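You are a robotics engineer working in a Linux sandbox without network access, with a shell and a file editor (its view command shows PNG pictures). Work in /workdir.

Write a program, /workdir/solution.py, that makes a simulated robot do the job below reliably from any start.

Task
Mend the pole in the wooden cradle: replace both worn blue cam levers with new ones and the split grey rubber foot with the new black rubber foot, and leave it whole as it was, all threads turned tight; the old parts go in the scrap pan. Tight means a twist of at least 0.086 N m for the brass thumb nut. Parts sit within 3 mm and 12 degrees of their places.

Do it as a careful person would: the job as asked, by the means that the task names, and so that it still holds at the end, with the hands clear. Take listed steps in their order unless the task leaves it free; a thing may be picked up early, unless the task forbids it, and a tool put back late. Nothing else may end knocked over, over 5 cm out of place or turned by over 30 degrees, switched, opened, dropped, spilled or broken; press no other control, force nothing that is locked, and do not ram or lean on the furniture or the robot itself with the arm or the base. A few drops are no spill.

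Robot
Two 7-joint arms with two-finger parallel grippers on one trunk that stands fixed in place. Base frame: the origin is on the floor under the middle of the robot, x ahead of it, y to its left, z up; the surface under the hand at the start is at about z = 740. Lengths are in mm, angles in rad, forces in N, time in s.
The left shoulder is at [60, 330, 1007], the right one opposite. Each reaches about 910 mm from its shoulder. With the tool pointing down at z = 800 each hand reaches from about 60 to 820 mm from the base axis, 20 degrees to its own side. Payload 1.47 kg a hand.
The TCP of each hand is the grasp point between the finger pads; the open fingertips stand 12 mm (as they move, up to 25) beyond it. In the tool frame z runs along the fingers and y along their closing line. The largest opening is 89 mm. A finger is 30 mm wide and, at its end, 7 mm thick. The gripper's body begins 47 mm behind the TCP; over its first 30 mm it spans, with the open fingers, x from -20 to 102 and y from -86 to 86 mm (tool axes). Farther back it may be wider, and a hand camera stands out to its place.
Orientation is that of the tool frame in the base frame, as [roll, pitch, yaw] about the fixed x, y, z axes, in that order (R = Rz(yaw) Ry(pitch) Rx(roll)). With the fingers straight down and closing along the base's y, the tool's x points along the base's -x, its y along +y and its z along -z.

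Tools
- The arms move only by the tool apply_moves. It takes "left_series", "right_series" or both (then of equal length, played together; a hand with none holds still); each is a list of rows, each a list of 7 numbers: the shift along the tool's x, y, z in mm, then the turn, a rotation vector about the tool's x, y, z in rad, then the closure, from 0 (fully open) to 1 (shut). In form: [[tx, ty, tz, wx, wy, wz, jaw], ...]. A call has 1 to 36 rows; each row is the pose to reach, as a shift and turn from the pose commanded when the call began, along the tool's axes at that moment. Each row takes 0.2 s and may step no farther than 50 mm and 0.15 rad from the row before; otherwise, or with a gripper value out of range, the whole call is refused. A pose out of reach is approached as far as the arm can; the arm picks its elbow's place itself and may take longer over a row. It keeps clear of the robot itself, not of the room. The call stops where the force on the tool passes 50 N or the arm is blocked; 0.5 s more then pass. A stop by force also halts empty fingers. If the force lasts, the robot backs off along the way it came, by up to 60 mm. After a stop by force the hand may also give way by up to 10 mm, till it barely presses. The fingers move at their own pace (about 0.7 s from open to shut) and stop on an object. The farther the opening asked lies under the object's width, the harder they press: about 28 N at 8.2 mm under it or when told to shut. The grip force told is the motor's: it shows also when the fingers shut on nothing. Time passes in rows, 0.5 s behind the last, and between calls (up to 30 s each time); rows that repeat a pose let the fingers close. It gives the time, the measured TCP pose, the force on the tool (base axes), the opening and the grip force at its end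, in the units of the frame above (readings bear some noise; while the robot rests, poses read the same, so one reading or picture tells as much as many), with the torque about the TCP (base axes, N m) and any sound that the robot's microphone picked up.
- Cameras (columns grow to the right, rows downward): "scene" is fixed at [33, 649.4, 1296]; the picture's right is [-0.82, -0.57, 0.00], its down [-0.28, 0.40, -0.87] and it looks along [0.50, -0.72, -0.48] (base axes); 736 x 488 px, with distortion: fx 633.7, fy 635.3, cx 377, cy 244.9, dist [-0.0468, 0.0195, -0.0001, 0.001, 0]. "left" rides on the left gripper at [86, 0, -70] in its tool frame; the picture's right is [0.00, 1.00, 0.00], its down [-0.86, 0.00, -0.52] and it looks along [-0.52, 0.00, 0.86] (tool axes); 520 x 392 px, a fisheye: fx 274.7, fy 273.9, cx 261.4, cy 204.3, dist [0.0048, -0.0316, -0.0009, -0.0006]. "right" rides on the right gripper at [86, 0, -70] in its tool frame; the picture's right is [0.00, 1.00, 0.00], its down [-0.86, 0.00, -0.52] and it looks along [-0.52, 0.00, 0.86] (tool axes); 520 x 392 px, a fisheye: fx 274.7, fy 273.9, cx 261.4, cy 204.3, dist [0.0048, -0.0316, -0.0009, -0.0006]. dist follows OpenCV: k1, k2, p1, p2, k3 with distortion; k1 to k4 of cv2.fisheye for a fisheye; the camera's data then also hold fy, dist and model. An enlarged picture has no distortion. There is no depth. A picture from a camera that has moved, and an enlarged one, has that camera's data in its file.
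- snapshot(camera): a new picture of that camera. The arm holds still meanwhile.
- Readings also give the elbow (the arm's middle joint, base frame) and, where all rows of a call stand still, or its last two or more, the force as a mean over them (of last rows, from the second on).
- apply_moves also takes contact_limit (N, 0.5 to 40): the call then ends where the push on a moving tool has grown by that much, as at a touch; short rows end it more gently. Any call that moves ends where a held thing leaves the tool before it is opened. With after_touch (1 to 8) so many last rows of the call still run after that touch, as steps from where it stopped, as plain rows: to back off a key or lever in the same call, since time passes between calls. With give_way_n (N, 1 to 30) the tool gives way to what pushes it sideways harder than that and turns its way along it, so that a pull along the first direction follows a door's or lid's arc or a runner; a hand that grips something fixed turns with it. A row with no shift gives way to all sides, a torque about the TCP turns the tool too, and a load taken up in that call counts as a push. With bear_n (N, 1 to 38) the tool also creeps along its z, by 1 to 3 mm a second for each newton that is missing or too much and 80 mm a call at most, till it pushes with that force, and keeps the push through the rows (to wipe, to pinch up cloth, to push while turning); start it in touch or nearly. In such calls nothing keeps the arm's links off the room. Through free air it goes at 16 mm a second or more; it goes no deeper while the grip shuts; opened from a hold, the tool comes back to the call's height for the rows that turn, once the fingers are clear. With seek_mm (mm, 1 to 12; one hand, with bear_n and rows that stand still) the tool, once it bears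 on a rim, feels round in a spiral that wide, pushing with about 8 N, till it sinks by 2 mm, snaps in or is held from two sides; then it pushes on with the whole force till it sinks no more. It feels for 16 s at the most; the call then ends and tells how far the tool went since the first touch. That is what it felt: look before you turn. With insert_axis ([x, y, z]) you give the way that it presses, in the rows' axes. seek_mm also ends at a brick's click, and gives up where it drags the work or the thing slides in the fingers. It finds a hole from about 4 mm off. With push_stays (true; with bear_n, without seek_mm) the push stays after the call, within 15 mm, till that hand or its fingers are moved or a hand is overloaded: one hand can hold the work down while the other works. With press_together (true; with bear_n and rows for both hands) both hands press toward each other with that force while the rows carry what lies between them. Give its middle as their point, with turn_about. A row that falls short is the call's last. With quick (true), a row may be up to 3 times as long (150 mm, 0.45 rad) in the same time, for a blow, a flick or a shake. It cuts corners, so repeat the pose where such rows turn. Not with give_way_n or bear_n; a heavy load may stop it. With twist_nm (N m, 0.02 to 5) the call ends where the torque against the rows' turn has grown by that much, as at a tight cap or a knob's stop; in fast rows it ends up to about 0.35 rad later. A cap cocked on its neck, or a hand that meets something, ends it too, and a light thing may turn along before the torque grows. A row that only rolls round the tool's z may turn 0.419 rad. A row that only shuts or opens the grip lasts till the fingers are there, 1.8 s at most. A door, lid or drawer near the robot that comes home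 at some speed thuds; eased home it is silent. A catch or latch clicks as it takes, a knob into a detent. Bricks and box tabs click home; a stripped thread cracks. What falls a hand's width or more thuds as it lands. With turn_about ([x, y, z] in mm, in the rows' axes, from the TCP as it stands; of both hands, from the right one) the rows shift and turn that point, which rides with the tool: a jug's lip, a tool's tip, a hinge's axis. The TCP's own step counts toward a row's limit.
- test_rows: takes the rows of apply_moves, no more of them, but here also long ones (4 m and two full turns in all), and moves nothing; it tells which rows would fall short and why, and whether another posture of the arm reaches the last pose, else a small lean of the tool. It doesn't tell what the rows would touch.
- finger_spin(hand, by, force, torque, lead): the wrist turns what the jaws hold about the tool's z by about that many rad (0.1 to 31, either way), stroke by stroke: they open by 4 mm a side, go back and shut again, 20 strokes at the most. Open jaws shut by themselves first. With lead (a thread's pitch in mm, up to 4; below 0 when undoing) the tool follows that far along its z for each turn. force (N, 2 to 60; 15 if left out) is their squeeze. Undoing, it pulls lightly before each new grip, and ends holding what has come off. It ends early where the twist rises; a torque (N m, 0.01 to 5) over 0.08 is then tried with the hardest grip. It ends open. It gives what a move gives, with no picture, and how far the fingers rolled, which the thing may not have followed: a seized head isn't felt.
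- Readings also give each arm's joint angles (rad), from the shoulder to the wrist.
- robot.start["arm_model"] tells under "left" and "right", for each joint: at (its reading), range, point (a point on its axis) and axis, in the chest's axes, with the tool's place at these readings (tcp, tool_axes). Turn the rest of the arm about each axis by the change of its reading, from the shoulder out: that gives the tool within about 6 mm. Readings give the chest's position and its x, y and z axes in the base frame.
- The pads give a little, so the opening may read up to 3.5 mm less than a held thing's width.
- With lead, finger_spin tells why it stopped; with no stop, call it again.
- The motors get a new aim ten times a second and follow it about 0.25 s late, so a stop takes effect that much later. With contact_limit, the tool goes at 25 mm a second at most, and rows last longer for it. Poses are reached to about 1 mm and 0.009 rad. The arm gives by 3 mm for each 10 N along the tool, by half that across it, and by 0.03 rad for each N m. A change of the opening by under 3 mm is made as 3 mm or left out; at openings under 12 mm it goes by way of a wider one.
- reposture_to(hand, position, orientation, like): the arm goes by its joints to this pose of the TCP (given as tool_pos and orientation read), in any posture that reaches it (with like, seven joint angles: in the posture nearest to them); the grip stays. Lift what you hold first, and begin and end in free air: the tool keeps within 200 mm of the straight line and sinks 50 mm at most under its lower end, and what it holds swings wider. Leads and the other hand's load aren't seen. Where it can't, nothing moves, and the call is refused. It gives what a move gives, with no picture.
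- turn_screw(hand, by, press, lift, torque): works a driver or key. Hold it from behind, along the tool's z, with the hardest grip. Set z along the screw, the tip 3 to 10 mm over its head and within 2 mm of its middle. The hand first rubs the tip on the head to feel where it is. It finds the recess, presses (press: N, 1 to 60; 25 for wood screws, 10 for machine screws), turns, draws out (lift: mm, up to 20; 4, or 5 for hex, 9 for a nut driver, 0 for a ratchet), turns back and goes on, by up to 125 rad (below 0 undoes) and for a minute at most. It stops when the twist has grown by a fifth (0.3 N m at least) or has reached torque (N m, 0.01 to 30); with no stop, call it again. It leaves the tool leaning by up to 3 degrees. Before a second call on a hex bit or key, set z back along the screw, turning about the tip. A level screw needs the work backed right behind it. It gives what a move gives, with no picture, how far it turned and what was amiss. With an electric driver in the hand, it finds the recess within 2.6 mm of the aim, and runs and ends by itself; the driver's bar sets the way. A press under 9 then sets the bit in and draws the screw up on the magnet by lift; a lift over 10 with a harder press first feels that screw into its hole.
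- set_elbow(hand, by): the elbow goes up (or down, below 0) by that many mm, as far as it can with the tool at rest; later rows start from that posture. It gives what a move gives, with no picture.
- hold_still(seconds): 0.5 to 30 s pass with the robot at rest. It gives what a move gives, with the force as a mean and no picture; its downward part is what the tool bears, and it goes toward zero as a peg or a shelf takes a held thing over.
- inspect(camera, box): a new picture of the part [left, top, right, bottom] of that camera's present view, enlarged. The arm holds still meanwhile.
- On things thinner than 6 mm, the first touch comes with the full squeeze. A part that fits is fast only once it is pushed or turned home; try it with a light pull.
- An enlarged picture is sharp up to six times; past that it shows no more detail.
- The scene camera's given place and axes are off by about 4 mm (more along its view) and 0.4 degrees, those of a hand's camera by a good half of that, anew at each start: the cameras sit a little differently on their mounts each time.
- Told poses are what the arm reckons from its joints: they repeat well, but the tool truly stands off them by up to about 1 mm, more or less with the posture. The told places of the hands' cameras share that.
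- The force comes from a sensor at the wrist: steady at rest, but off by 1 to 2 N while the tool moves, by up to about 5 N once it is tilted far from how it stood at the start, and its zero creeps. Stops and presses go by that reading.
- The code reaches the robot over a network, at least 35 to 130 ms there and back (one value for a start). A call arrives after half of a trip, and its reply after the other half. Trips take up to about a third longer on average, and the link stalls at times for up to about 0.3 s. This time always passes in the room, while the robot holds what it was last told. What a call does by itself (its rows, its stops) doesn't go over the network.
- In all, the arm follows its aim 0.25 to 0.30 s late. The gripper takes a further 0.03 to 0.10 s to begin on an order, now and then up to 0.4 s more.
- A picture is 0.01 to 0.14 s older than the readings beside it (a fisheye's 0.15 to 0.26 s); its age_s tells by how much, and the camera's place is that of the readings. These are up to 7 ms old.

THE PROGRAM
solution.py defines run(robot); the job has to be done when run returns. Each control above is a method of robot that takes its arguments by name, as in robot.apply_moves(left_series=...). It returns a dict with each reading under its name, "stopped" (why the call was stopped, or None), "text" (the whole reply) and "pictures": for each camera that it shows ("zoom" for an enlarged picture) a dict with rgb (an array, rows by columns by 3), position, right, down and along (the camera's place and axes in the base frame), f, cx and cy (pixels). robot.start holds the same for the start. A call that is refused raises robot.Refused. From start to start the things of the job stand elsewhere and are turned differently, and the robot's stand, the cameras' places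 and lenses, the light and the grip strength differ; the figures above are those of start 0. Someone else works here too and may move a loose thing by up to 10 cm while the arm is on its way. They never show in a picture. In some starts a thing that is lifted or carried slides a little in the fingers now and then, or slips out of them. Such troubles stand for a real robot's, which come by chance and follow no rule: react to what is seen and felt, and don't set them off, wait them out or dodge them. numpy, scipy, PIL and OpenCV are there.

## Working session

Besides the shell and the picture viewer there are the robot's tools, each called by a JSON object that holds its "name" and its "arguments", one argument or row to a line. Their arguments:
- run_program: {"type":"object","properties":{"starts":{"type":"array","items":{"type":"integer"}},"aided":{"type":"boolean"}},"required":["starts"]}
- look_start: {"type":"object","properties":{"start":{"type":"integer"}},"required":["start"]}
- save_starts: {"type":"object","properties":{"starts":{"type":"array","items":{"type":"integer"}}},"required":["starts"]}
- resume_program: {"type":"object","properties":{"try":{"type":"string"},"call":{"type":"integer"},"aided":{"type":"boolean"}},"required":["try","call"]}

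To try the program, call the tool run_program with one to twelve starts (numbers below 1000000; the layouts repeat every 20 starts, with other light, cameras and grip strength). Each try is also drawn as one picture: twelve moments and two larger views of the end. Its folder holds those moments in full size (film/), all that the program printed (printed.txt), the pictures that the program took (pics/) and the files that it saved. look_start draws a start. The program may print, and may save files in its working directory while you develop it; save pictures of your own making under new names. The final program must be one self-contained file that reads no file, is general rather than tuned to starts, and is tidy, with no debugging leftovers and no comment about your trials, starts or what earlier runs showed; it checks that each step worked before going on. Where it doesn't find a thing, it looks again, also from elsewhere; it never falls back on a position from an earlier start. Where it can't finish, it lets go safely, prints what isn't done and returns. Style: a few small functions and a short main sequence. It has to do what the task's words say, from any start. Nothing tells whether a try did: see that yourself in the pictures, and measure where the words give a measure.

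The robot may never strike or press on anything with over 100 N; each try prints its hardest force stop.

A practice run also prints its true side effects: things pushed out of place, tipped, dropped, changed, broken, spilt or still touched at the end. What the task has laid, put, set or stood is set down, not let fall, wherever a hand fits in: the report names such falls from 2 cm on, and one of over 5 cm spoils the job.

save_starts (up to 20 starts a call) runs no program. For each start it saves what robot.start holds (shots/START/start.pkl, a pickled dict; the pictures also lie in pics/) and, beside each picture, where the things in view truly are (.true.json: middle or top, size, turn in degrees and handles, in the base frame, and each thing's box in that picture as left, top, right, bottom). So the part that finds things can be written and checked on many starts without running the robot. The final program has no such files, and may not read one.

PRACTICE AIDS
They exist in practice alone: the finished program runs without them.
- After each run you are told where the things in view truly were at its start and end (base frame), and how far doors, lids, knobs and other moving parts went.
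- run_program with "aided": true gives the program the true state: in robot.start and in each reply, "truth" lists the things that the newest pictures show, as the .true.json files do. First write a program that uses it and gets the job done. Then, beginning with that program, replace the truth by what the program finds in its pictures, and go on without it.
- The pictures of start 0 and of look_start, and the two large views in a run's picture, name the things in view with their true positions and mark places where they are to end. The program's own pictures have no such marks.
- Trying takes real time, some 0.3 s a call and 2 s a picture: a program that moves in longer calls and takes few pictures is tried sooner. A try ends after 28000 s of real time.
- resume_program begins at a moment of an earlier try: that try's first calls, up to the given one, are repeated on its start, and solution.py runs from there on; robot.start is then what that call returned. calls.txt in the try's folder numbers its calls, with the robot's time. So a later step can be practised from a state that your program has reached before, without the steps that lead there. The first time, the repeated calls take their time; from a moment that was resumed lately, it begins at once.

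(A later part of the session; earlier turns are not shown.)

```bash
cd /workdir && sed -n 1,365p solution.py
```

```text
"""Mend the hire pole: two new cam levers and a new rubber foot, the old parts into the scrap pan.

Lengths are in mm, angles in rad, forces in N. The hand cameras find everything. They are first
calibrated on the two brass nuts, since a stud leaves only about 1 mm of play.
"""
from contextlib import contextmanager, suppress
from itertools import combinations
from typing import NamedTuple

import cv2
import numpy as np
from scipy.optimize import least_squares
from scipy.spatial.transform import Rotation

UP = np.array([0.0, 0.0, 1.0])

# The robot.
JAWS = 89.0                 # largest opening
FINGERTIP = 25.2            # fingertips beyond the TCP when shut
CAMERA = (86.0, 70.0)       # a hand camera, beside and above the TCP
REACH = 690.0               # from the shoulder, seen from above, with the tool pointing down
POSTURE = [0.4, -0.75, -0.2, 2.55, -0.15, 1.3, -1.3]
TABLE = 740.0

# The pole. Places count from the top of the tight nut nearest the foot: across, toward the handle, up.
STUD_SPACING = 75.0
BOARD, LOOSE, ON_POLE, LUG, STUD_TOP = -56.0, -48.0, -32.0, -21.0, -1.8
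TUBE_GRIP, FOOT_GRIP, FOOT_SEAT = (22.0, 210.0, -24.0), (22.0, -135.0, -24.0), (22.0, -129.0, -24.0)
CRADLE = np.array([(-15.0, -140.0), (55.0, 450.0)])    # the corners of what pole and cradle cover
LEVER_SHUT = -0.105                      # a fitted lever's turn against the pole
NUT_RING, LEVER_RING, STUD_RING, COUNTERSINK = (2.73, 7.5), (2.9, 7.7), (1.5,), 3.9     # radii
PITCH, THREAD = 0.8, 5.0
TIGHT = 0.086                            # N m
STROKE = (0.3, 2.8)                      # the left hand's yaws between which it turns a nut

# The loose things, and where about the pole the search for each begins.
SPARE_LEVERS, SPARE_FOOT = [(-78.0, 183.0, LOOSE), (-78.0, 283.0, LOOSE)], (-78.0, -35.0, LOOSE)
PAN_SIDE, PAN_RADIUS, PAN_DEPTH = (-60.0, -285.0, -20.0), 63.0, 34.0


class Trouble(Exception):
    """A step did not work and cannot be put right."""


class Lost(Trouble):
    """A part is nowhere to be seen."""


class Slipped(Trouble):
    """The carried part has left the fingers."""


def tries(complaint, count=6):
    """Count the tries of a step, and give up after the last."""
    yield from range(count)
    raise Trouble(complaint)


# ---------------------------------------------------------------- geometry

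def turn(axis, angle):
    return Rotation.from_euler(axis, angle).as_matrix()


def tool_axes(yaw, lean=0.0):
    """Fingers down, turned by yaw about the vertical and leaned about their closing line."""
    return turn('z', yaw) @ np.diag([-1.0, 1.0, -1.0]) @ turn('y', lean)


def wrap(angle):
    return (angle + np.pi) % (2 * np.pi) - np.pi


def bearing(direction):
    return float(np.arctan2(direction[1], direction[0]))


def at_height(point, z):
    return np.array([point[0], point[1], z], float)


def apart(a, b):
    """The distance between two points, seen from above."""
    return float(np.hypot(a[0] - b[0], a[1] - b[1]))


class Pole:
    """The pole's frame, from the tops of its two nuts."""

    def __init__(self, nuts):
        self.origin, self.heading = nuts[0], bearing(nuts[1] - nuts[0])
        self.axes = turn('z', self.heading - np.pi / 2)

    def at(self, across, along, up):
        return self.origin + self.axes @ [across, along, up]

    def local(self, points):
        return (points - self.origin) @ self.axes

    def stud(self, index, up=0.0):
        return self.at(0, index * STUD_SPACING, up)


class View:
    """A picture of a hand camera. mount corrects the camera's told place: a shift and a turn, in tool axes."""

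    def __init__(self, picture, tool, mount):
        self.picture, self.tool = picture, tool
        self.eye = np.array(picture['position'], float) + tool @ mount[:3]
        self.axes = (tool @ Rotation.from_rotvec(mount[3:]).as_matrix() @ tool.T
                     @ np.column_stack([picture['right'], picture['down'], picture['along']]))

    def pixels(self, points):
        pic = self.picture
        local = (np.atleast_2d(points) - self.eye) @ self.axes
        xy = local[:, :2] / np.maximum(local[:, 2:], 1e-3)
        if pic.get('model') == 'fisheye':
            radius = np.linalg.norm(xy, axis=1, keepdims=True) + 1e-12
            angle = np.minimum(np.arctan(radius), 1.3)
            xy = xy / radius * angle * np.polyval([*pic['dist'][::-1], 1], angle ** 2)
        return xy * [pic['f'], pic.get('fy', pic['f'])] + [pic['cx'], pic['cy']]

    def sample(self, points):
        """The colours at a grid of points, and which of them the picture shows."""
        uv = self.pixels(points.reshape(-1, 3)).reshape(*points.shape[:2], 2).astype(np.float32)
        rgb = np.asarray(self.picture['rgb'], np.float32)
        seen = (uv >= 0).all(2) & (uv <= [rgb.shape[1] - 1, rgb.shape[0] - 1]).all(2)
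        return cv2.remap(rgb, uv[..., 0], uv[..., 1], cv2.INTER_LINEAR, borderMode=cv2.BORDER_REPLICATE), seen

    def slide(self, points, z):
        """The points at height z on the lines of sight through these points."""
        return self.eye + (points - self.eye) * (z - self.eye[2]) / (points[..., 2:] - self.eye[2])


def crossing(sightings):
    """Where the lines of sight through (view, point) pairs meet."""
    rays = [(point - view.eye) / np.linalg.norm(point - view.eye) for view, point in sightings]
    across = [np.eye(3) - np.outer(ray, ray) for ray in rays]
    return np.linalg.solve(sum(across), sum(a @ view.eye for a, (view, _) in zip(across, sightings)))


# ---------------------------------------------------------------- finding things in pictures

def slopes(image):
    """The image's gradient, as complex numbers."""
    down, right = np.gradient(image, axis=(0, 1))
    return right + 1j * down


def sweep(image, kernel):
    return cv2.filter2D(image.astype(np.float32), -1, kernel.astype(np.float32), borderType=cv2.BORDER_REPLICATE)


class Plan:
    """A view seen from above: a level square, half mm to each side of middle, at grain mm a pixel."""

    def __init__(self, view, middle, half, grain):
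        ticks = np.arange(-round(half / grain), round(half / grain) + 1) * grain
        self.grain = grain
        self.points = middle + np.dstack([*np.meshgrid(ticks, ticks), np.zeros((len(ticks),) * 2)])
        self.distance = np.linalg.norm(self.points - middle, axis=2)
        rgb, self.seen = view.sample(self.points)
        self.level = np.log(cv2.GaussianBlur(rgb, (0, 0), 1.0) + 12)
        slope = slopes(self.level)
        self.edges = (slope ** 2).sum(2) / ((np.abs(slope) ** 2).sum(2) + 0.035 ** 2) * self.seen

    def blue(self):
        red, green, blue = self.level.transpose(2, 0, 1)
        return (blue - red > 0.5) & (blue - green > 0.25) & self.seen

    def edge_scores(self, normals):
        """For each pixel, how much of a line pattern about it lies on edges. normals weigh and orient the lines."""
        pattern = np.abs(normals) * np.exp(2j * np.angle(normals)) / np.abs(normals).sum()
        return sweep(self.edges.real, pattern.real) + sweep(self.edges.imag, pattern.imag)

    def ring_scores(self, radii):
        ticks = np.arange(-int(max(radii) / self.grain) - 2, int(max(radii) / self.grain) + 3)
        offset = ticks + 1j * ticks[:, None]
        weight = sum(np.maximum(0, 1 - np.abs(np.abs(offset) - r / self.grain)) / r for r in radii)
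        return self.edge_scores(weight * np.exp(1j * np.angle(offset)))

    def peaks(self, scores, count=1, spacing=1.0):
        """The best places as (score, point), at least spacing apart."""
        scores, found = scores.astype(np.float32), []
        for _ in range(count):
            row, column = np.unravel_index(scores.argmax(), scores.shape)
            found.append((float(scores[row, column]), self.points[row, column]))
            cv2.circle(scores, (int(column), int(row)), int(spacing / self.grain), -1.0, -1)
        return found


def fit_circle(view, middle, radius):
    """Fit a level circle to the edges near a guess. Gives its middle and the share of it that was seen."""
    angles = np.linspace(0, 2 * np.pi, 90, endpoint=False)
    rays = np.column_stack([np.cos(angles), np.sin(angles), np.zeros(90)])
    model = rays + UP
    for width in (0.6, 0.35):
        ticks = radius + np.linspace(-width, width, 41)
        rgb, seen = view.sample(middle + rays[:, None] * ticks[:, None])
        steep = np.linalg.norm(np.gradient(cv2.GaussianBlur(np.sqrt(rgb + 12), (9, 1), 0), axis=1), axis=2)
        crest = np.maximum(steep - 0.7 * steep.max(1, keepdims=True), 1e-9)
        edge = crest @ ticks / crest.sum(1)
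        good = seen.all(1) & (np.abs(steep.argmax(1) - 20) < 18)
        if good.sum() < 20:
            return middle, 0.0
        fit = least_squares(lambda p: (model @ p - edge)[good], [0, 0, radius], loss='cauchy', f_scale=0.04).x
        middle, radius = middle + at_height(fit, 0), fit[2]
    return middle, float(np.mean(good & (np.abs(model @ fit - edge) < 0.1)))


def find_ring(view, guess, radii, within):
    """The middle of a level ring near guess, at the height of guess, or None."""
    plan = Plan(view, guess, within + max(radii) + 1, min(0.2, min(radii) / 12))
    score, middle = plan.peaks(plan.ring_scores(radii) - (plan.distance > within))[0]
    middle, share = fit_circle(view, middle, radii[0])
    return middle if score > 0.4 and share > 0.5 else None


def locate_ring(views, guess, radii, within=10):
    """The middle of a level ring on which three views from different sides agree, or else two; or None."""
    def miss(group):
        middle = crossing(group)
        return max(apart(view.slide(ring, middle[2]), middle) for view, ring in group)

    sightings = [(view, find_ring(view, guess, radii, within)) for view in views]
    sightings = [sighting for sighting in sightings if sighting[1] is not None]
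    for count in (3, 2):
        group = min(combinations(sightings, count), key=miss, default=None)
        if group and miss(group) < 1.0:
            return crossing(group)
    return None


def is_countersunk(views, middle):
    """True if the hole with this middle shows the countersink that a nut has on its underside."""
    plans = [Plan(view, middle, 6, 0.15) for view in views]
    return np.mean([plan.ring_scores([COUNTERSINK])[plan.distance < 0.7].max() for plan in plans]) > 0.45


def prism(corners, low, high):
    return np.array([(x, y, z) for x, y in corners for z in (low, high)], float)


def lathe(*sections):
    """A body turned about its z axis, from its (z, radius) sections."""
    angles = np.linspace(0, 2 * np.pi, 32, endpoint=False)
    return np.array([(r * np.cos(a), r * np.sin(a), z) for z, r in sections for a in angles])


CIRCLE = np.linspace(0, 2 * np.pi, 48, endpoint=False)
HALF_CIRCLE, ANY_YAW = CIRCLE[12:36], CIRCLE[24:25]


class Rest(NamedTuple):
    """A way in which a part can lie and is then gripped, in the frame of the gripping hand's yaw."""
    tilt: np.ndarray
    grip: tuple                 # from the part's origin to between the fingertips, to fit it or to tip it upright
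    width: float
    yaws: np.ndarray = CIRCLE   # those that look different


class Hole(NamedTuple):
    top: np.ndarray             # from the part's origin
    radii: tuple


class Grip(NamedTuple):
    point: np.ndarray           # between the fingertips
    yaw: float
    width: float


class Fit(NamedTuple):
    score: float
    origin: np.ndarray
    yaw: float
    rest: Rest

    def at(self, point):
        return self.origin + turn('z', self.yaw) @ self.rest.tilt @ point

    def proper_grip(self):
        return Grip(self.origin + turn('z', self.yaw) @ self.rest.grip, self.yaw, self.rest.width)

    def makeshift_grips(self, kind):
        """Grips along and across it, from end to end, for where something is in the way of the proper one."""
        for yaw in (self.yaw, self.yaw + np.pi / 2):
            body = np.vstack(kind.pieces) @ self.rest.tilt.T @ turn('z', yaw - self.yaw)
            for x in np.linspace(body[:, 0].min() - 3, body[:, 0].max() + 3, 4):
                held = body[np.abs(body[:, 0] - x) < 15, 1]
                point = [x, held.min() + np.ptp(held) / 2, body[:, 2].min() + 2.5]
                yield Grip(self.origin + turn('z', yaw) @ point, yaw, np.ptp(held))


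class Kind:
    """A kind of part: its convex pieces, its rests (the one for fitting first) and a tint that sets it off."""

    def __init__(self, name, pieces, rests, tint, hole=None):
        self.name, self.pieces, self.rests, self.tint, self.hole = name, pieces, rests, tint, hole
        self.radius = np.linalg.norm(np.vstack(pieces), axis=1).max()

    def silhouette(self, view, origin, axes, grain):
        """As it shows in a plan about its origin."""
        flats = [(view.slide(origin + piece @ axes.T, origin[2]) - origin)[:, :2] / grain for piece in self.pieces]
        half = int(np.abs(np.vstack(flats)).max() + 6 / grain)
        mask = np.zeros((8 * half + 4,) * 2, np.uint8)
        for flat in flats:
            cv2.fillConvexPoly(mask, cv2.convexHull(np.int32(4 * (flat + half) + 2)), 255)
        mask = cv2.resize(mask, None, fx=0.25, fy=0.25, interpolation=cv2.INTER_AREA)
        return cv2.GaussianBlur(mask.astype(np.float32) / 255, (0, 0), 0.7)

    def fits(self, view, guess, lies, within, grain, count=1):
        """For each lie its best fits near guess, scored by the edges on its outline and the tint inside it."""
        plan = Plan(view, guess, within + self.radius + 12, grain)
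        tint, found = self.tint(*plan.level.transpose(2, 0, 1)), []
        for yaw, rest in lies:
            inside = self.silhouette(view, guess, turn('z', yaw) @ rest.tilt, grain)
            around = cv2.GaussianBlur(inside, (0, 0), 2.5 / grain) * (inside < 0.05)
            contrast = sweep(tint, inside / inside.sum() - around / around.sum())
            scores = plan.edge_scores(slopes(inside)) * np.tanh(contrast.clip(0)) - (plan.distance > within)
            found += [Fit(score, point, yaw, rest) for score, point in plan.peaks(scores, count, self.radius)]
        return found

    def locate(self, views, guess, rest, within):
        """Its best fit in this rest near guess, from views from different sides: first roughly, then finely."""
        fit = Fit(0.0, guess, 0.0, rest)
        for reach, grain in ((within, 1.0), (6, 0.8), (3, 0.4)):
            lies = [(yaw, rest) for yaw in (rest.yaws if reach > 3 else fit.yaw + np.linspace(-0.09, 0.09, 7))]
            best = max(zip(*(self.fits(view, fit.origin, lies, reach, grain) for view in views)),
                       key=lambda fits: sum(one.score for one in fits))
            scores = [one.score for one in best]
            clear = [(view, one.origin) for view, one in zip(views, best) if one.score >= 0.6 * np.median(scores)]
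            origin = crossing(clear) if len(clear) > 1 else guess
            fit = best[0]._replace(score=np.mean(scores), origin=origin)
            if fit.score < 0.2 or abs(origin[2] - guess[2]) > 50:
                return fit._replace(score=0.0, origin=guess)
        return fit


LEVER = [piece - [0, 18, 0] for piece in (lathe((-4.5, 7.8), (4.5, 7.8)),
                                          prism([(-4.9, 5.8), (4.1, 6.8), (6.9, 30), (2.1, 30)], -4, 4),
                                          prism([(1.8, 29.9), (7, 29.9), (7, 44.2), (1.8, 44.2)], -4.5, 13.5))]
LEVER_RESTS = [Rest(turn('z', -np.pi / 2), (19, -4.35, 6.1), 5.5),                  # upright,
               Rest(turn('x', -0.215) @ turn('y', -np.pi / 2), (-9, 0, -3.2), 52),  # on either side,
               Rest(turn('z', np.pi) @ turn('y', np.pi / 2), (-9, 0, -7), 52),
               Rest(turn('x', 0.234) @ turn('y', np.pi), (-9, 0, -9.4), 52)]        # on its back
DROOPING = Rest(turn('z', -np.pi / 2) @ turn('x', -0.19), (21.2, -4.35, 5.2), 5.5)  # on a stud without a nut
LEVER_HOLE = Hole(np.array([0, -18, 4.5]), LEVER_RING)
FOOT = [lathe((18, 9.1), (-7, 10.7)), lathe((-7, 10.7), (-12, 11.9), (-15, 11.8), (-18, 9.6))]
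FOOT_RESTS = [Rest(turn('y', -np.pi / 2), (5, 0, -5.5), 19),                        # lying,
              Rest(np.eye(3), (-9, 0, -12), 19, ANY_YAW),                           # on its sole,
              Rest(turn('x', np.pi), (-9, 0, -12), 19, ANY_YAW)]                    # on its mouth
NUT_RESTS = [Rest(np.eye(3), (0, 0, -1.7), 15.5, ANY_YAW),
             Rest(turn('y', -np.pi / 2), (-9, 0, -6.7), 15.5, HALF_CIRCLE)]
UPSIDE_DOWN = Rest(np.eye(3), (-9, 0, -3.5), 15.5, ANY_YAW)

NUT = Kind('nut', [lathe((-6, 7.7), (6, 7.7))], NUT_RESTS, lambda r, g, b: 5 * (g - b), Hole(6 * UP, NUT_RING))
OLD_LEVER = Kind('old lever', LEVER, LEVER_RESTS, lambda r, g, b: 6 * (b - np.maximum(r, g)), LEVER_HOLE)
NEW_LEVER = Kind('new lever', LEVER, LEVER_RESTS, lambda r, g, b: 4 * np.minimum(r, b), LEVER_HOLE)
OLD_FOOT = Kind('old foot', FOOT, FOOT_RESTS, lambda r, g, b: 8 * np.minimum(r, b))
NEW_FOOT = Kind('new foot', FOOT, FOOT_RESTS, lambda r, g, b: 9 * np.minimum(r, b) - 9.8 * g)


# ---------------------------------------------------------------- arms
```

```bash
cd /workdir && sed -n 366,830p solution.py
```

```text
def retraction(opening):
    """How far the fingertips draw back as they open."""
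    return 13 * (opening / JAWS) ** 2.5


class Arm:
    """One arm with its camera. Rows count from the pose last commanded, so that pose (the aim) is tracked."""

    def __init__(self, robot, side):
        self.robot, self.side, self.reply = robot, side, robot.start
        self.sign = 1 if side == 'left' else -1
        self.shoulder = np.array(robot.start['arm_model'][side]['point'][0]) + robot.start['chest position']
        self.home = self.shoulder + [240, 120 * self.sign, 0]
        self.lens, self.lens_pose, self.mount = robot.start['pictures'][side], (self.pos, self.axes), np.zeros(6)
        self.other, self.pole = None, None      # the other arm, and the pole's frame as this arm's camera sees it
        self.safe = TABLE + 140                 # the height at which the hand clears the work
        self.opening, self.ungripped, self.load, self.tare = JAWS, JAWS, None, self.read('ft_force')
        self.aim_from_readings()

    def read(self, name):
        return np.array(self.reply[f'{self.side}_{name}'], float)

    @property
    def pos(self):
        return self.read('tool_pos')

    @property
    def axes(self):
        return Rotation.from_euler('xyz', self.read('orientation')).as_matrix()

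    @property
    def force(self):
        return self.read('ft_force') - self.tare

    def aim_from_readings(self):
        wrist = self.sign * (self.read('joint angles')[6] + 2.6)
        self.aim, self.aim_axes = self.pos, self.axes
        self.yaw, lean = wrist + wrap(bearing(self.axes[:, 1]) - np.pi / 2 - wrist), np.arcsin(self.axes[2, 0])
        self.lean = lean if abs(lean) > 0.04 else 0.0

    def wrist_yaw(self, yaw):
        """The same direction as yaw, within the wrist's range."""
        return 2.6 * self.sign + wrap(yaw - 2.6 * self.sign)

    def turns_to(self, yaw):
        return abs(wrap(yaw - 2.6 * self.sign)) < 2.4

    def reaches(self, points, margin=0.0):
        return np.linalg.norm((points - self.shoulder)[..., :2], axis=-1) < REACH - margin

    def within_reach(self, point):
        """The point itself, or the nearest one that the hand reaches."""
        return point + max(0.0, 1 - REACH / apart(point, self.shoulder)) * at_height(self.shoulder - point, 0)

    def follow(self, poses, **limits):
        """Play poses (position, yaw, lean, opening), a row each. True if a limit ended the call early."""
        rows = [[*(self.aim_axes.T @ (pos - self.aim)),
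                 *Rotation.from_matrix(self.aim_axes.T @ tool_axes(yaw, lean)).as_rotvec(), 1 - opening / JAWS]
                for pos, yaw, lean, opening in poses]
        series = {self.side + '_series': np.array(rows).tolist()}
        self.reply = self.other.reply = self.robot.apply_moves(**series, **limits)
        start, (self.aim, self.yaw, self.lean, self.opening) = self.aim, poses[-1]
        way, self.aim_axes, stopped = self.aim - start, tool_axes(self.yaw, self.lean), bool(self.reply['stopped'])
        if stopped and 'contact_limit' in limits and way @ way > 0.01:
            self.aim = start + way * ((self.pos - start) @ way) / (way @ way)
        elif stopped or 'out of reach' in self.reply['text']:
            self.aim_from_readings()
        if self.load and self.read('opening') < self.load.width / 2:
            self.load.place, self.load, self.opening = self.pos, None, 26
            raise Slipped('a part slipped out of the fingers')
        return stopped

    def move(self, pos=None, yaw=None, lean=None, opening=None, step=35.0, twist=0.14, rest=0, **limits):
        """Go straight to a pose, by step and twist a row, and rest there for some rows."""
        start = np.r_[self.aim, self.yaw, self.lean]
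        end = np.r_[self.aim if pos is None else pos, self.yaw if yaw is None else yaw,
                    self.lean if lean is None else lean]
        opening, way = self.opening if opening is None else opening, end - start
        count = int(np.ceil(max(np.linalg.norm(way[:3]) / step, np.linalg.norm(way[3:]) / twist, 1)))
        poses = [(q[:3], q[3], q[4], opening) for q in [*np.linspace(start, end, count + 1)[1:], *[end] * rest]]
        per_call = 36 if np.linalg.norm(way[3:]) < 3 else int(2.9 / twist)
        return any(self.follow(poses[i:i + per_call], **limits) for i in range(0, len(poses), per_call))

    def trim(self):
        """At rest in free air the arm stands at its aim and bears no force: correct the drift of both."""
        def far_off():
            return np.linalg.norm(self.pos - self.aim) > 2.5

        if far_off():
            self.move(rest=3)
        drift = Rotation.from_matrix(self.axes @ self.aim_axes.T).as_rotvec()
        self.aim_axes = Rotation.from_rotvec(0.1 * drift).as_matrix() @ self.aim_axes
        self.aim = self.pos if far_off() else self.aim + 0.25 * (self.pos - self.aim)
        self.tare = self.read('ft_force')

    def rise(self):
        for _ in tries(f'the {self.side} hand does not get clear of the work', 4):
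            if self.aim[2] > self.safe - 2:
                return
            self.move(at_height(self.aim, self.safe), step=20)

    def travel(self, point, yaw=None, opening=None):
        """Go over the work to above point (or to point, if it is higher). The other hand, if free, makes way."""
        point, yaw = at_height(point, max(point[2], self.safe)), self.yaw if yaw is None else self.wrist_yaw(yaw)
        if apart(point, self.home) > 10 and self.other.opening > 0:
            self.other.park()
        if not self.reaches(point, -20):
            raise Trouble(f'the {self.side} hand cannot reach {point.round()}')
        for attempt in tries(f'the {self.side} arm was stopped on its way', 3):
            self.rise()
            self.move(point, yaw, 0.0, opening, rest=2)
            if np.linalg.norm(self.aim - point) < 2 and (attempt or abs(self.read('joint angles')[0]) < 2.8):
                return self.trim()
            self.move(at_height(self.aim, max(self.aim[2], self.safe + 90)))
            self.reposture(self.aim, self.yaw)

    def reposture(self, point, yaw):
        """Go to a pose in free air in the plain posture, from which the joints wind away as the arm goes about."""
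        self.aim, self.yaw, self.lean, self.aim_axes = point, yaw, 0.0, tool_axes(yaw)
        self.reply = self.robot.reposture_to(hand=self.side, position=point.tolist(), like=POSTURE,
                                             orientation=Rotation.from_matrix(self.aim_axes).as_euler('xyz').tolist())

    def park(self):
        if apart(self.aim, self.home) > 10:
            self.travel(self.home, self.sign * np.pi / 2)
            self.reposture(self.home, self.sign * np.pi / 2)

    def lower(self, z, near=12.0, force=3.0):
        """Feel down to the height z, slowly over the last near mm. True if something was touched on the way."""
        if self.aim[2] > z + near + 1:
            if self.move(at_height(self.aim, z + near), step=4.5, rest=1, contact_limit=4.0):
                return True
            self.trim()
        return self.move(at_height(self.aim, z), step=1.5, contact_limit=force)

    def nudge(self, direction, step):
        """A small step that gives way to forces across it. Gives the force against direction, read at rest."""
        across = self.force - (self.force @ direction) * direction
        self.move(self.aim + step * direction + 0.3 * across * (np.linalg.norm(across) > 1.0), rest=1)
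        return -self.force @ direction

    def creep(self, direction, way, force):
        """Go that way in small steps, and stop where more than force stands against them even after giving way."""
        for _ in range(int(np.ceil(way / 0.8))):
            if all(self.nudge(direction, step) > force for step in (0.8, 0, 0)):
                return

    def twist(self, step):
        """Turn by a small step. Gives the torque about the vertical, read at rest."""
        self.move(yaw=self.yaw + step, rest=1)
        return self.read('wrist_torque')[2]

    def grip(self):
        self.tare, self.ungripped = self.read('ft_force'), self.opening
        self.move(opening=0.0, rest=1)
        return float(self.read('opening'))

    def carry(self, part, origin):
        """Note that the fingers hold this part, whose origin is there."""
        self.load, part.width, part.held = part, self.read('opening'), self.axes.T @ (origin - self.pos)

    def release(self):
        self.load = None
        self.move(opening=self.ungripped, rest=1)

    def face(self, point, yaw, above=0.0, opening=None):
        """Bring the camera to where it looks steeply down on point, clear of the fingers."""
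        z = max(self.safe, point[2] + above)
        aside = CAMERA[0] - 0.27 * (z + CAMERA[1] - point[2])
        self.travel(self.within_reach(at_height(point, z) - aside * tool_axes(yaw)[:, 0]), yaw, opening)

    def snapshot(self):
        return View(self.robot.snapshot(camera=self.side)['pictures'][self.side], self.axes, self.mount)

    def close_up(self, point, half):
        """An enlarged picture of what lies within half of point."""
        then_pos, then_axes = self.lens_pose
        view = View(self.lens, then_axes, self.mount)
        point = then_pos + then_axes @ self.axes.T @ (point - self.pos)
        size = np.array(self.lens['rgb'].shape[1::-1])
        span = np.clip(self.lens['f'] * half / np.linalg.norm(point - view.eye), 40, size[1] / 2 - 1)
        middle = np.clip(view.pixels(point)[0], span, size - span)
        reply = self.robot.inspect(camera=self.side, box=[int(v) for v in (*(middle - span), *(middle + span))])
        return View(reply['pictures']['zoom'], self.axes, self.mount)

    def look_round(self, point, half):
        """Enlarged pictures of a place under the hand from three sides, as the hand turns."""
        views = []
        for yaw in (0.4, 2.2, 4.0) if abs(self.yaw) < 2.2 else (4.0, 2.2, 0.4):
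            self.move(yaw=self.sign * yaw, twist=0.4, rest=2)
            views.append(self.close_up(point, half))
        return views


# ---------------------------------------------------------------- the pole and the cameras

def wide_views(left, right):
    """Pictures of the whole bench: those of the start, then new ones from several places."""
    for arm in (left, right):
        yield View(arm.lens, arm.lens_pose[1], arm.mount)
    for y in (150, 400, -100):
        left.travel(np.array([420, y, TABLE + 330]), 0.3)
        yield left.snapshot()


def pair_of_nuts(view, middle):
    """The tops of the two nuts near middle, the one toward the foot first, or None."""
    plan = Plan(view, middle, 100, 0.35)
    rings = [(s, p) for s, p in plan.peaks(plan.ring_scores(NUT_RING), 6, 10) if s > 0.3]
    if not plan.blue().any():
        return None
    levers = plan.points[plan.blue()].mean(0)
    pairs = [(sa + sb, a, b) for sa, a in rings for sb, b in rings if abs(apart(a, b) - STUD_SPACING) < 8
             and 8 < apart(levers, (a + b) / 2) < 40 and apart(levers, b) < apart(levers, a)]
    if not pairs:
        return None
    _, a, b = max(pairs, key=lambda pair: pair[0])
    return view.eye + (np.array([a, b]) - view.eye) * STUD_SPACING / apart(a, b)


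def find_nuts(left, right):
    """Find the blue levers from afar, and the nuts on them from close by."""
    for view in wide_views(left, right):
        plan = Plan(view, np.array([500, 80, TABLE + 60]), 400, 2)
        area, middle = plan.peaks(cv2.blur(plan.blue().astype(np.float32), (65, 65)) * 130 ** 2)[0]
        if area < 150:
            continue
        middle = plan.points[plan.blue() & (np.linalg.norm(plan.points - middle, axis=2) < 100)].mean(0) + 10 * UP
        for yaw in (0.4, 1.6):
            left.face(middle, yaw, above=130)
            nuts = pair_of_nuts(left.close_up(middle, 95), middle)
            if nuts is not None:
                return nuts
    raise Trouble('the pole was not found')


def solve_mount(sightings, nuts, height_known):
    """The camera's mount and the nuts' tops that agree best with the sightings (view, nut, pixel)."""
    def tops(x):
        return np.column_stack([x[6:10].reshape(2, 2), [x[10]] * 2])

    def misses(x):
        seen = [(View(view.picture, view.tool, x[:6]).pixels(tops(x)[nut])[0] - pixel) * 1000 / view.picture['f']
                for view, nut, pixel in sightings]
        return np.r_[np.ravel(seen), x[:6] / [4, 3, 5, 0.005, 0.005, 0.005], (apart(*tops(x)) - STUD_SPACING) / 0.05,
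                     (x[10] - nuts[0, 2]) / (0.05 if height_known else 10)]

    fit = least_squares(misses, np.r_[np.zeros(6), nuts[:, :2].ravel(), nuts[0, 2]], loss='soft_l1', x_scale='jac')
    return fit.x[:6], tops(fit.x)


def calibrate(arm, nuts, height_known):
    """Look at the nuts from all round, to find both them and how the camera sits on the hand."""
    arm.safe, sightings = nuts[0, 2] + 55, []
    for yaw in (0.4, 1.6, 2.8, 4.0, 3.4, 2.2, 1.0):
        arm.travel(arm.within_reach(nuts.mean(0)), arm.sign * yaw, JAWS)
        view = arm.close_up(nuts.mean(0), 54)
        rings = [find_ring(view, nut, NUT_RING, 10) for nut in nuts]
        sightings += [(view, i, view.pixels(ring)[0]) for i, ring in enumerate(rings) if ring is not None]
        if len(sightings) >= 4:
            arm.mount, found = solve_mount(sightings, nuts, height_known)
            nuts = np.array([at_height(p, nuts[0, 2]) for p in found]) if height_known else found
        if len(sightings) >= 7:
            arm.pole = Pole(nuts)
            return sightings, nuts
    raise Trouble(f'the {arm.side} camera does not make out the nuts')


def free_spot(arm, along, room, shared=False):
    """A bare spot of the board, with room about it, near this place along the pole. Both arms reach a shared one."""
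    wish = arm.pole.at(-70, along, BOARD)
    arm.face(wish, arm.pole.heading - np.pi / 2 + 0.3 * arm.sign, above=190)
    plan = Plan(arm.snapshot(), wish, 240, 2)
    across = arm.pole.local(plan.points)[..., 0]
    bare = (np.abs(slopes(plan.level)).max(2) < 0.07) & plan.seen & (across > -130) & (across < 0)
    _, labels = cv2.connectedComponents(bare.astype(np.uint8), connectivity=4)
    bare &= labels == np.bincount(labels[bare], minlength=1).argmax()
    clearance = cv2.distanceTransform(bare.astype(np.uint8), cv2.DIST_L2, 5) * plan.grain
    for user in (arm, arm.other) if shared else (arm,):
        clearance *= user.reaches(plan.points, 30)
    if clearance.max() <= 0.6 * room:
        raise Trouble('there is no room on the board to put a part down')
    cost = np.where(clearance > 0.6 * room, plan.distance + 20 * np.maximum(room - clearance, 0), np.inf)
    return plan.points.reshape(-1, 3)[cost.argmin()]


def survey(left, right):
    """Find the pole and calibrate both cameras. One touch on the board settles all heights."""
    for arm in (left, right):
        arm.reposture(arm.home, arm.sign * np.pi / 2)
    sightings, nuts = calibrate(left, find_nuts(left, right), False)
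    spot = free_spot(left, 40, 25)
    left.travel(spot, np.pi / 2, 0.0)
    if not left.lower(spot[2] + FINGERTIP - 14, near=28):
        raise Trouble('the board is not where it was seen')
    nuts[:, 2] = left.pos[2] - FINGERTIP - BOARD
    left.mount, nuts = solve_mount(sightings, nuts, True)
    left.pole, left.safe = Pole(nuts), nuts[0, 2] + 55
    left.park()
    calibrate(right, nuts, True)


# ---------------------------------------------------------------- loose parts

class Part:
    """A part and where it was last. In the hand it has a width, and its origin is at held in the tool's frame."""

    def __init__(self, kind, place):
        self.kind, self.place, self.width, self.held = kind, place, None, None


def examine(arm, kind, guess, rests, within=20):
    """How a part of this kind lies near guess, or None."""
    arm.travel(arm.within_reach(guess), opening=JAWS)
    views = arm.look_round(guess, kind.radius + within + 5)
    fits = [kind.locate(views, guess, rest, within) for rest in rests]
    if kind.hole and rests[0] is kind.rests[0] and fits[0].score > 0.35:
        top = fits[0].at(kind.hole.top)
        ring = locate_ring(views, top, kind.hole.radii, 4)
        if ring is None:
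            fits[0] = fits[0]._replace(score=0.0)
        else:
            rest = UPSIDE_DOWN if kind is NUT and is_countersunk(views, ring) else rests[0]
            fits[0] = Fit(fits[0].score + 0.1, fits[0].origin + ring - top, fits[0].yaw, rest)
    fit = max(fits, key=lambda fit: fit.score)
    return fit if fit.score > 0.45 else None


def on_pole(arm, fit):
    return fit is not None and arm.pole.local(fit.origin)[2] > ON_POLE


def is_loose(arm, kind, fit):
    """On the pole or its cradle, only a clear fit of a nut or lever that is off the studs counts as loose."""
    if not on_pole(arm, fit):
        return fit is not None
    return kind.hole and fit.score > 0.55 and all(apart(fit.at(kind.hole.top), arm.pole.stud(i)) > 7 for i in (0, 1))


def likely_places(arm, part):
    """Where the part was last, then whatever looks like it in wide views of the bench, the nearest first."""
    pole, kind = arm.pole, part.kind
    places = [at_height(part.place, pole.origin[2] + LOOSE)]
    yield places[0]
    bench = [pole.at(across, along, LOOSE) for across in (-220, -60, 100) for along in range(-330, 400, 160)]
    lies = [(yaw, rest) for rest in kind.rests for yaw in rest.yaws]
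    for middle in sorted(places + bench, key=lambda point: apart(point, places[0])):
        looker = min((arm, arm.other), key=lambda one: apart(one.shoulder, middle))
        looker.face(middle, pole.heading * looker.sign, above=190, opening=JAWS)
        fits, known = kind.fits(looker.snapshot(), middle, lies, 120, 1.2, count=3), len(places)
        for fit in sorted(fits, key=lambda fit: -fit.score):
            if fit.score > 0.35 and len(places) < known + 3 and min(apart(fit.origin, place) for place in places) > 12:
                places.append(fit.origin)
                yield fit.origin


def find(arm, part, pan=None):
    """Find the part, or its twin, loose and outside the pan. Gives a hand that reaches it, and its fit."""
    def scrapped(point):
        return pan is not None and apart(point, pan) < PAN_RADIUS - 10

    for place in likely_places(arm, part):
        hand = arm if arm.reaches(place) else arm.other
        if hand.reaches(place) and not scrapped(place):
            fit = examine(hand, part.kind, place, part.kind.rests)
            if is_loose(hand, part.kind, fit) and not scrapped(fit.origin):
                part.place = fit.origin
                return hand, fit
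    raise Lost(f'the {part.kind.name} is nowhere to be seen')


def pick(arm, part, fit, grip=None):
    """Grip the part as it lies, from the other way round if the wrist asks for it. True if it is held."""
    point, yaw, width = grip or fit.proper_grip()
    point, opening = point + (FINGERTIP - retraction(width)) * UP, 1.1 * width + 13
    arm.travel(point, yaw if arm.turns_to(yaw) else yaw + np.pi, opening)
    if arm.lower(point[2]):
        arm.move(arm.aim + (1 + retraction(opening)) * UP)
    if arm.pos[2] < point[2] + 5 and 0.6 * width < arm.grip() < 1.15 * width + 2:
        arm.carry(part, fit.origin)
        return True
    arm.release()
    return False


def lift(arm, way):
    """Lift the gripped part clear. If something holds it back, lower it again and let go. True if it came."""
    start = arm.aim
    if arm.move(start + way * UP, step=1.5, contact_limit=8):
        arm.move(start, step=3)
        arm.release()
    return arm.load is not None


def hindrance(pole, grip, misses):
    """How far the open fingers would reach in over the cradle, and more for each like grip that has missed."""
    spread = np.abs(pole.axes.T @ turn('z', grip.yaw))[:2, :2] @ [15, 0.55 * grip.width + 14]
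    middle = pole.local(grip.point)[:2]
    alike = [miss for miss in misses if apart(miss.point, grip.point) < 4 and abs(np.sin(miss.yaw - grip.yaw)) < 0.3]
    return max(0, min(*(middle + spread - CRADLE[0]), *(CRADLE[1] + spread - middle))) + 50 * len(alike)


def set_down(arm, point, yaw, lean=0.0, doubt=10):
    """Put the carried part down on point, whose height is known to within doubt."""
    part = arm.load
    target = point + 8 * UP - tool_axes(yaw, lean) @ part.held
    arm.travel(target, yaw)
    if lean:
        arm.move(lean=lean, rest=1)
    if not arm.lower(target[2] - doubt, near=2 * doubt, force=2.0):
        raise Trouble(f'nothing was felt under the {part.kind.name}')
    arm.release()
    part.place = point
    arm.rise()


def spot_for(arm, kind, near, shared=False):
    return free_spot(arm, arm.pole.local(near)[1], max(32, kind.radius + 8), shared)


def put_aside(arm):
    set_down(arm, spot_for(arm, arm.load.kind, arm.pos), arm.pole.heading * arm.sign)


def take(arm, part, pan=None):
    """Get the part into this hand. One that lies out of its reach is handed over by the board. Unless it is
    bound for the pan, one that lies awkwardly is moved first, and one that has fallen over is tipped upright."""
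    if arm.load is part:
        return
    misses = []
    for _ in tries(f'the {part.kind.name} cannot be picked up', 16):
        hand, fit = find(arm, part, pan)
        grips = [fit.proper_grip(), *fit.makeshift_grips(part.kind)]
        costs = [hindrance(hand.pole, grip, misses) + 0.2 * grip.width - 20 * (grip is grips[0]) for grip in grips]
        choice = np.argmin(costs)
        proper, upright = choice == 0 and hand.turns_to(fit.yaw), fit.rest is part.kind.rests[0]
        ready = hand is arm and (pan is not None or (proper and upright))
        spot = None if ready else spot_for(hand, part.kind, fit.origin, shared=hand is not arm)
        if not (pick(hand, part, fit, grips[choice]) and lift(hand, 14)):
            misses.append(grips[choice])
        elif ready:
            return
        elif pan is None and proper and not upright:
            set_down(hand, spot, hand.pole.heading + np.pi / 2, lean=1.15)
        else:
            set_down(hand, spot, 1.8 * hand.sign + hand.yaw - fit.yaw)


def find_pan(arm):
    """The middle of the scrap pan's rim."""
    for shift in ((0, 0), (-120, 0), (0, -140), (120, 0), (0, 140)):
        middle = arm.pole.at(*np.add(PAN_SIDE, (*shift, 0)))
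        arm.face(middle, arm.pole.heading - np.pi, above=230)
        plan = Plan(arm.snapshot(), middle, 260, 2)
        score, pan = plan.peaks(plan.ring_scores([PAN_RADIUS]))[0]
        if score > 0.55:
            return pan
    raise Trouble('the scrap pan was not found')


def scrap(arm, part, pan, aside):
    """Lay the part in the pan, aside mm from its middle, and see that the pan is still there."""
    for _ in tries(f'the {part.kind.name} does not get into the pan'):
        try:
            take(arm, part, pan)
```

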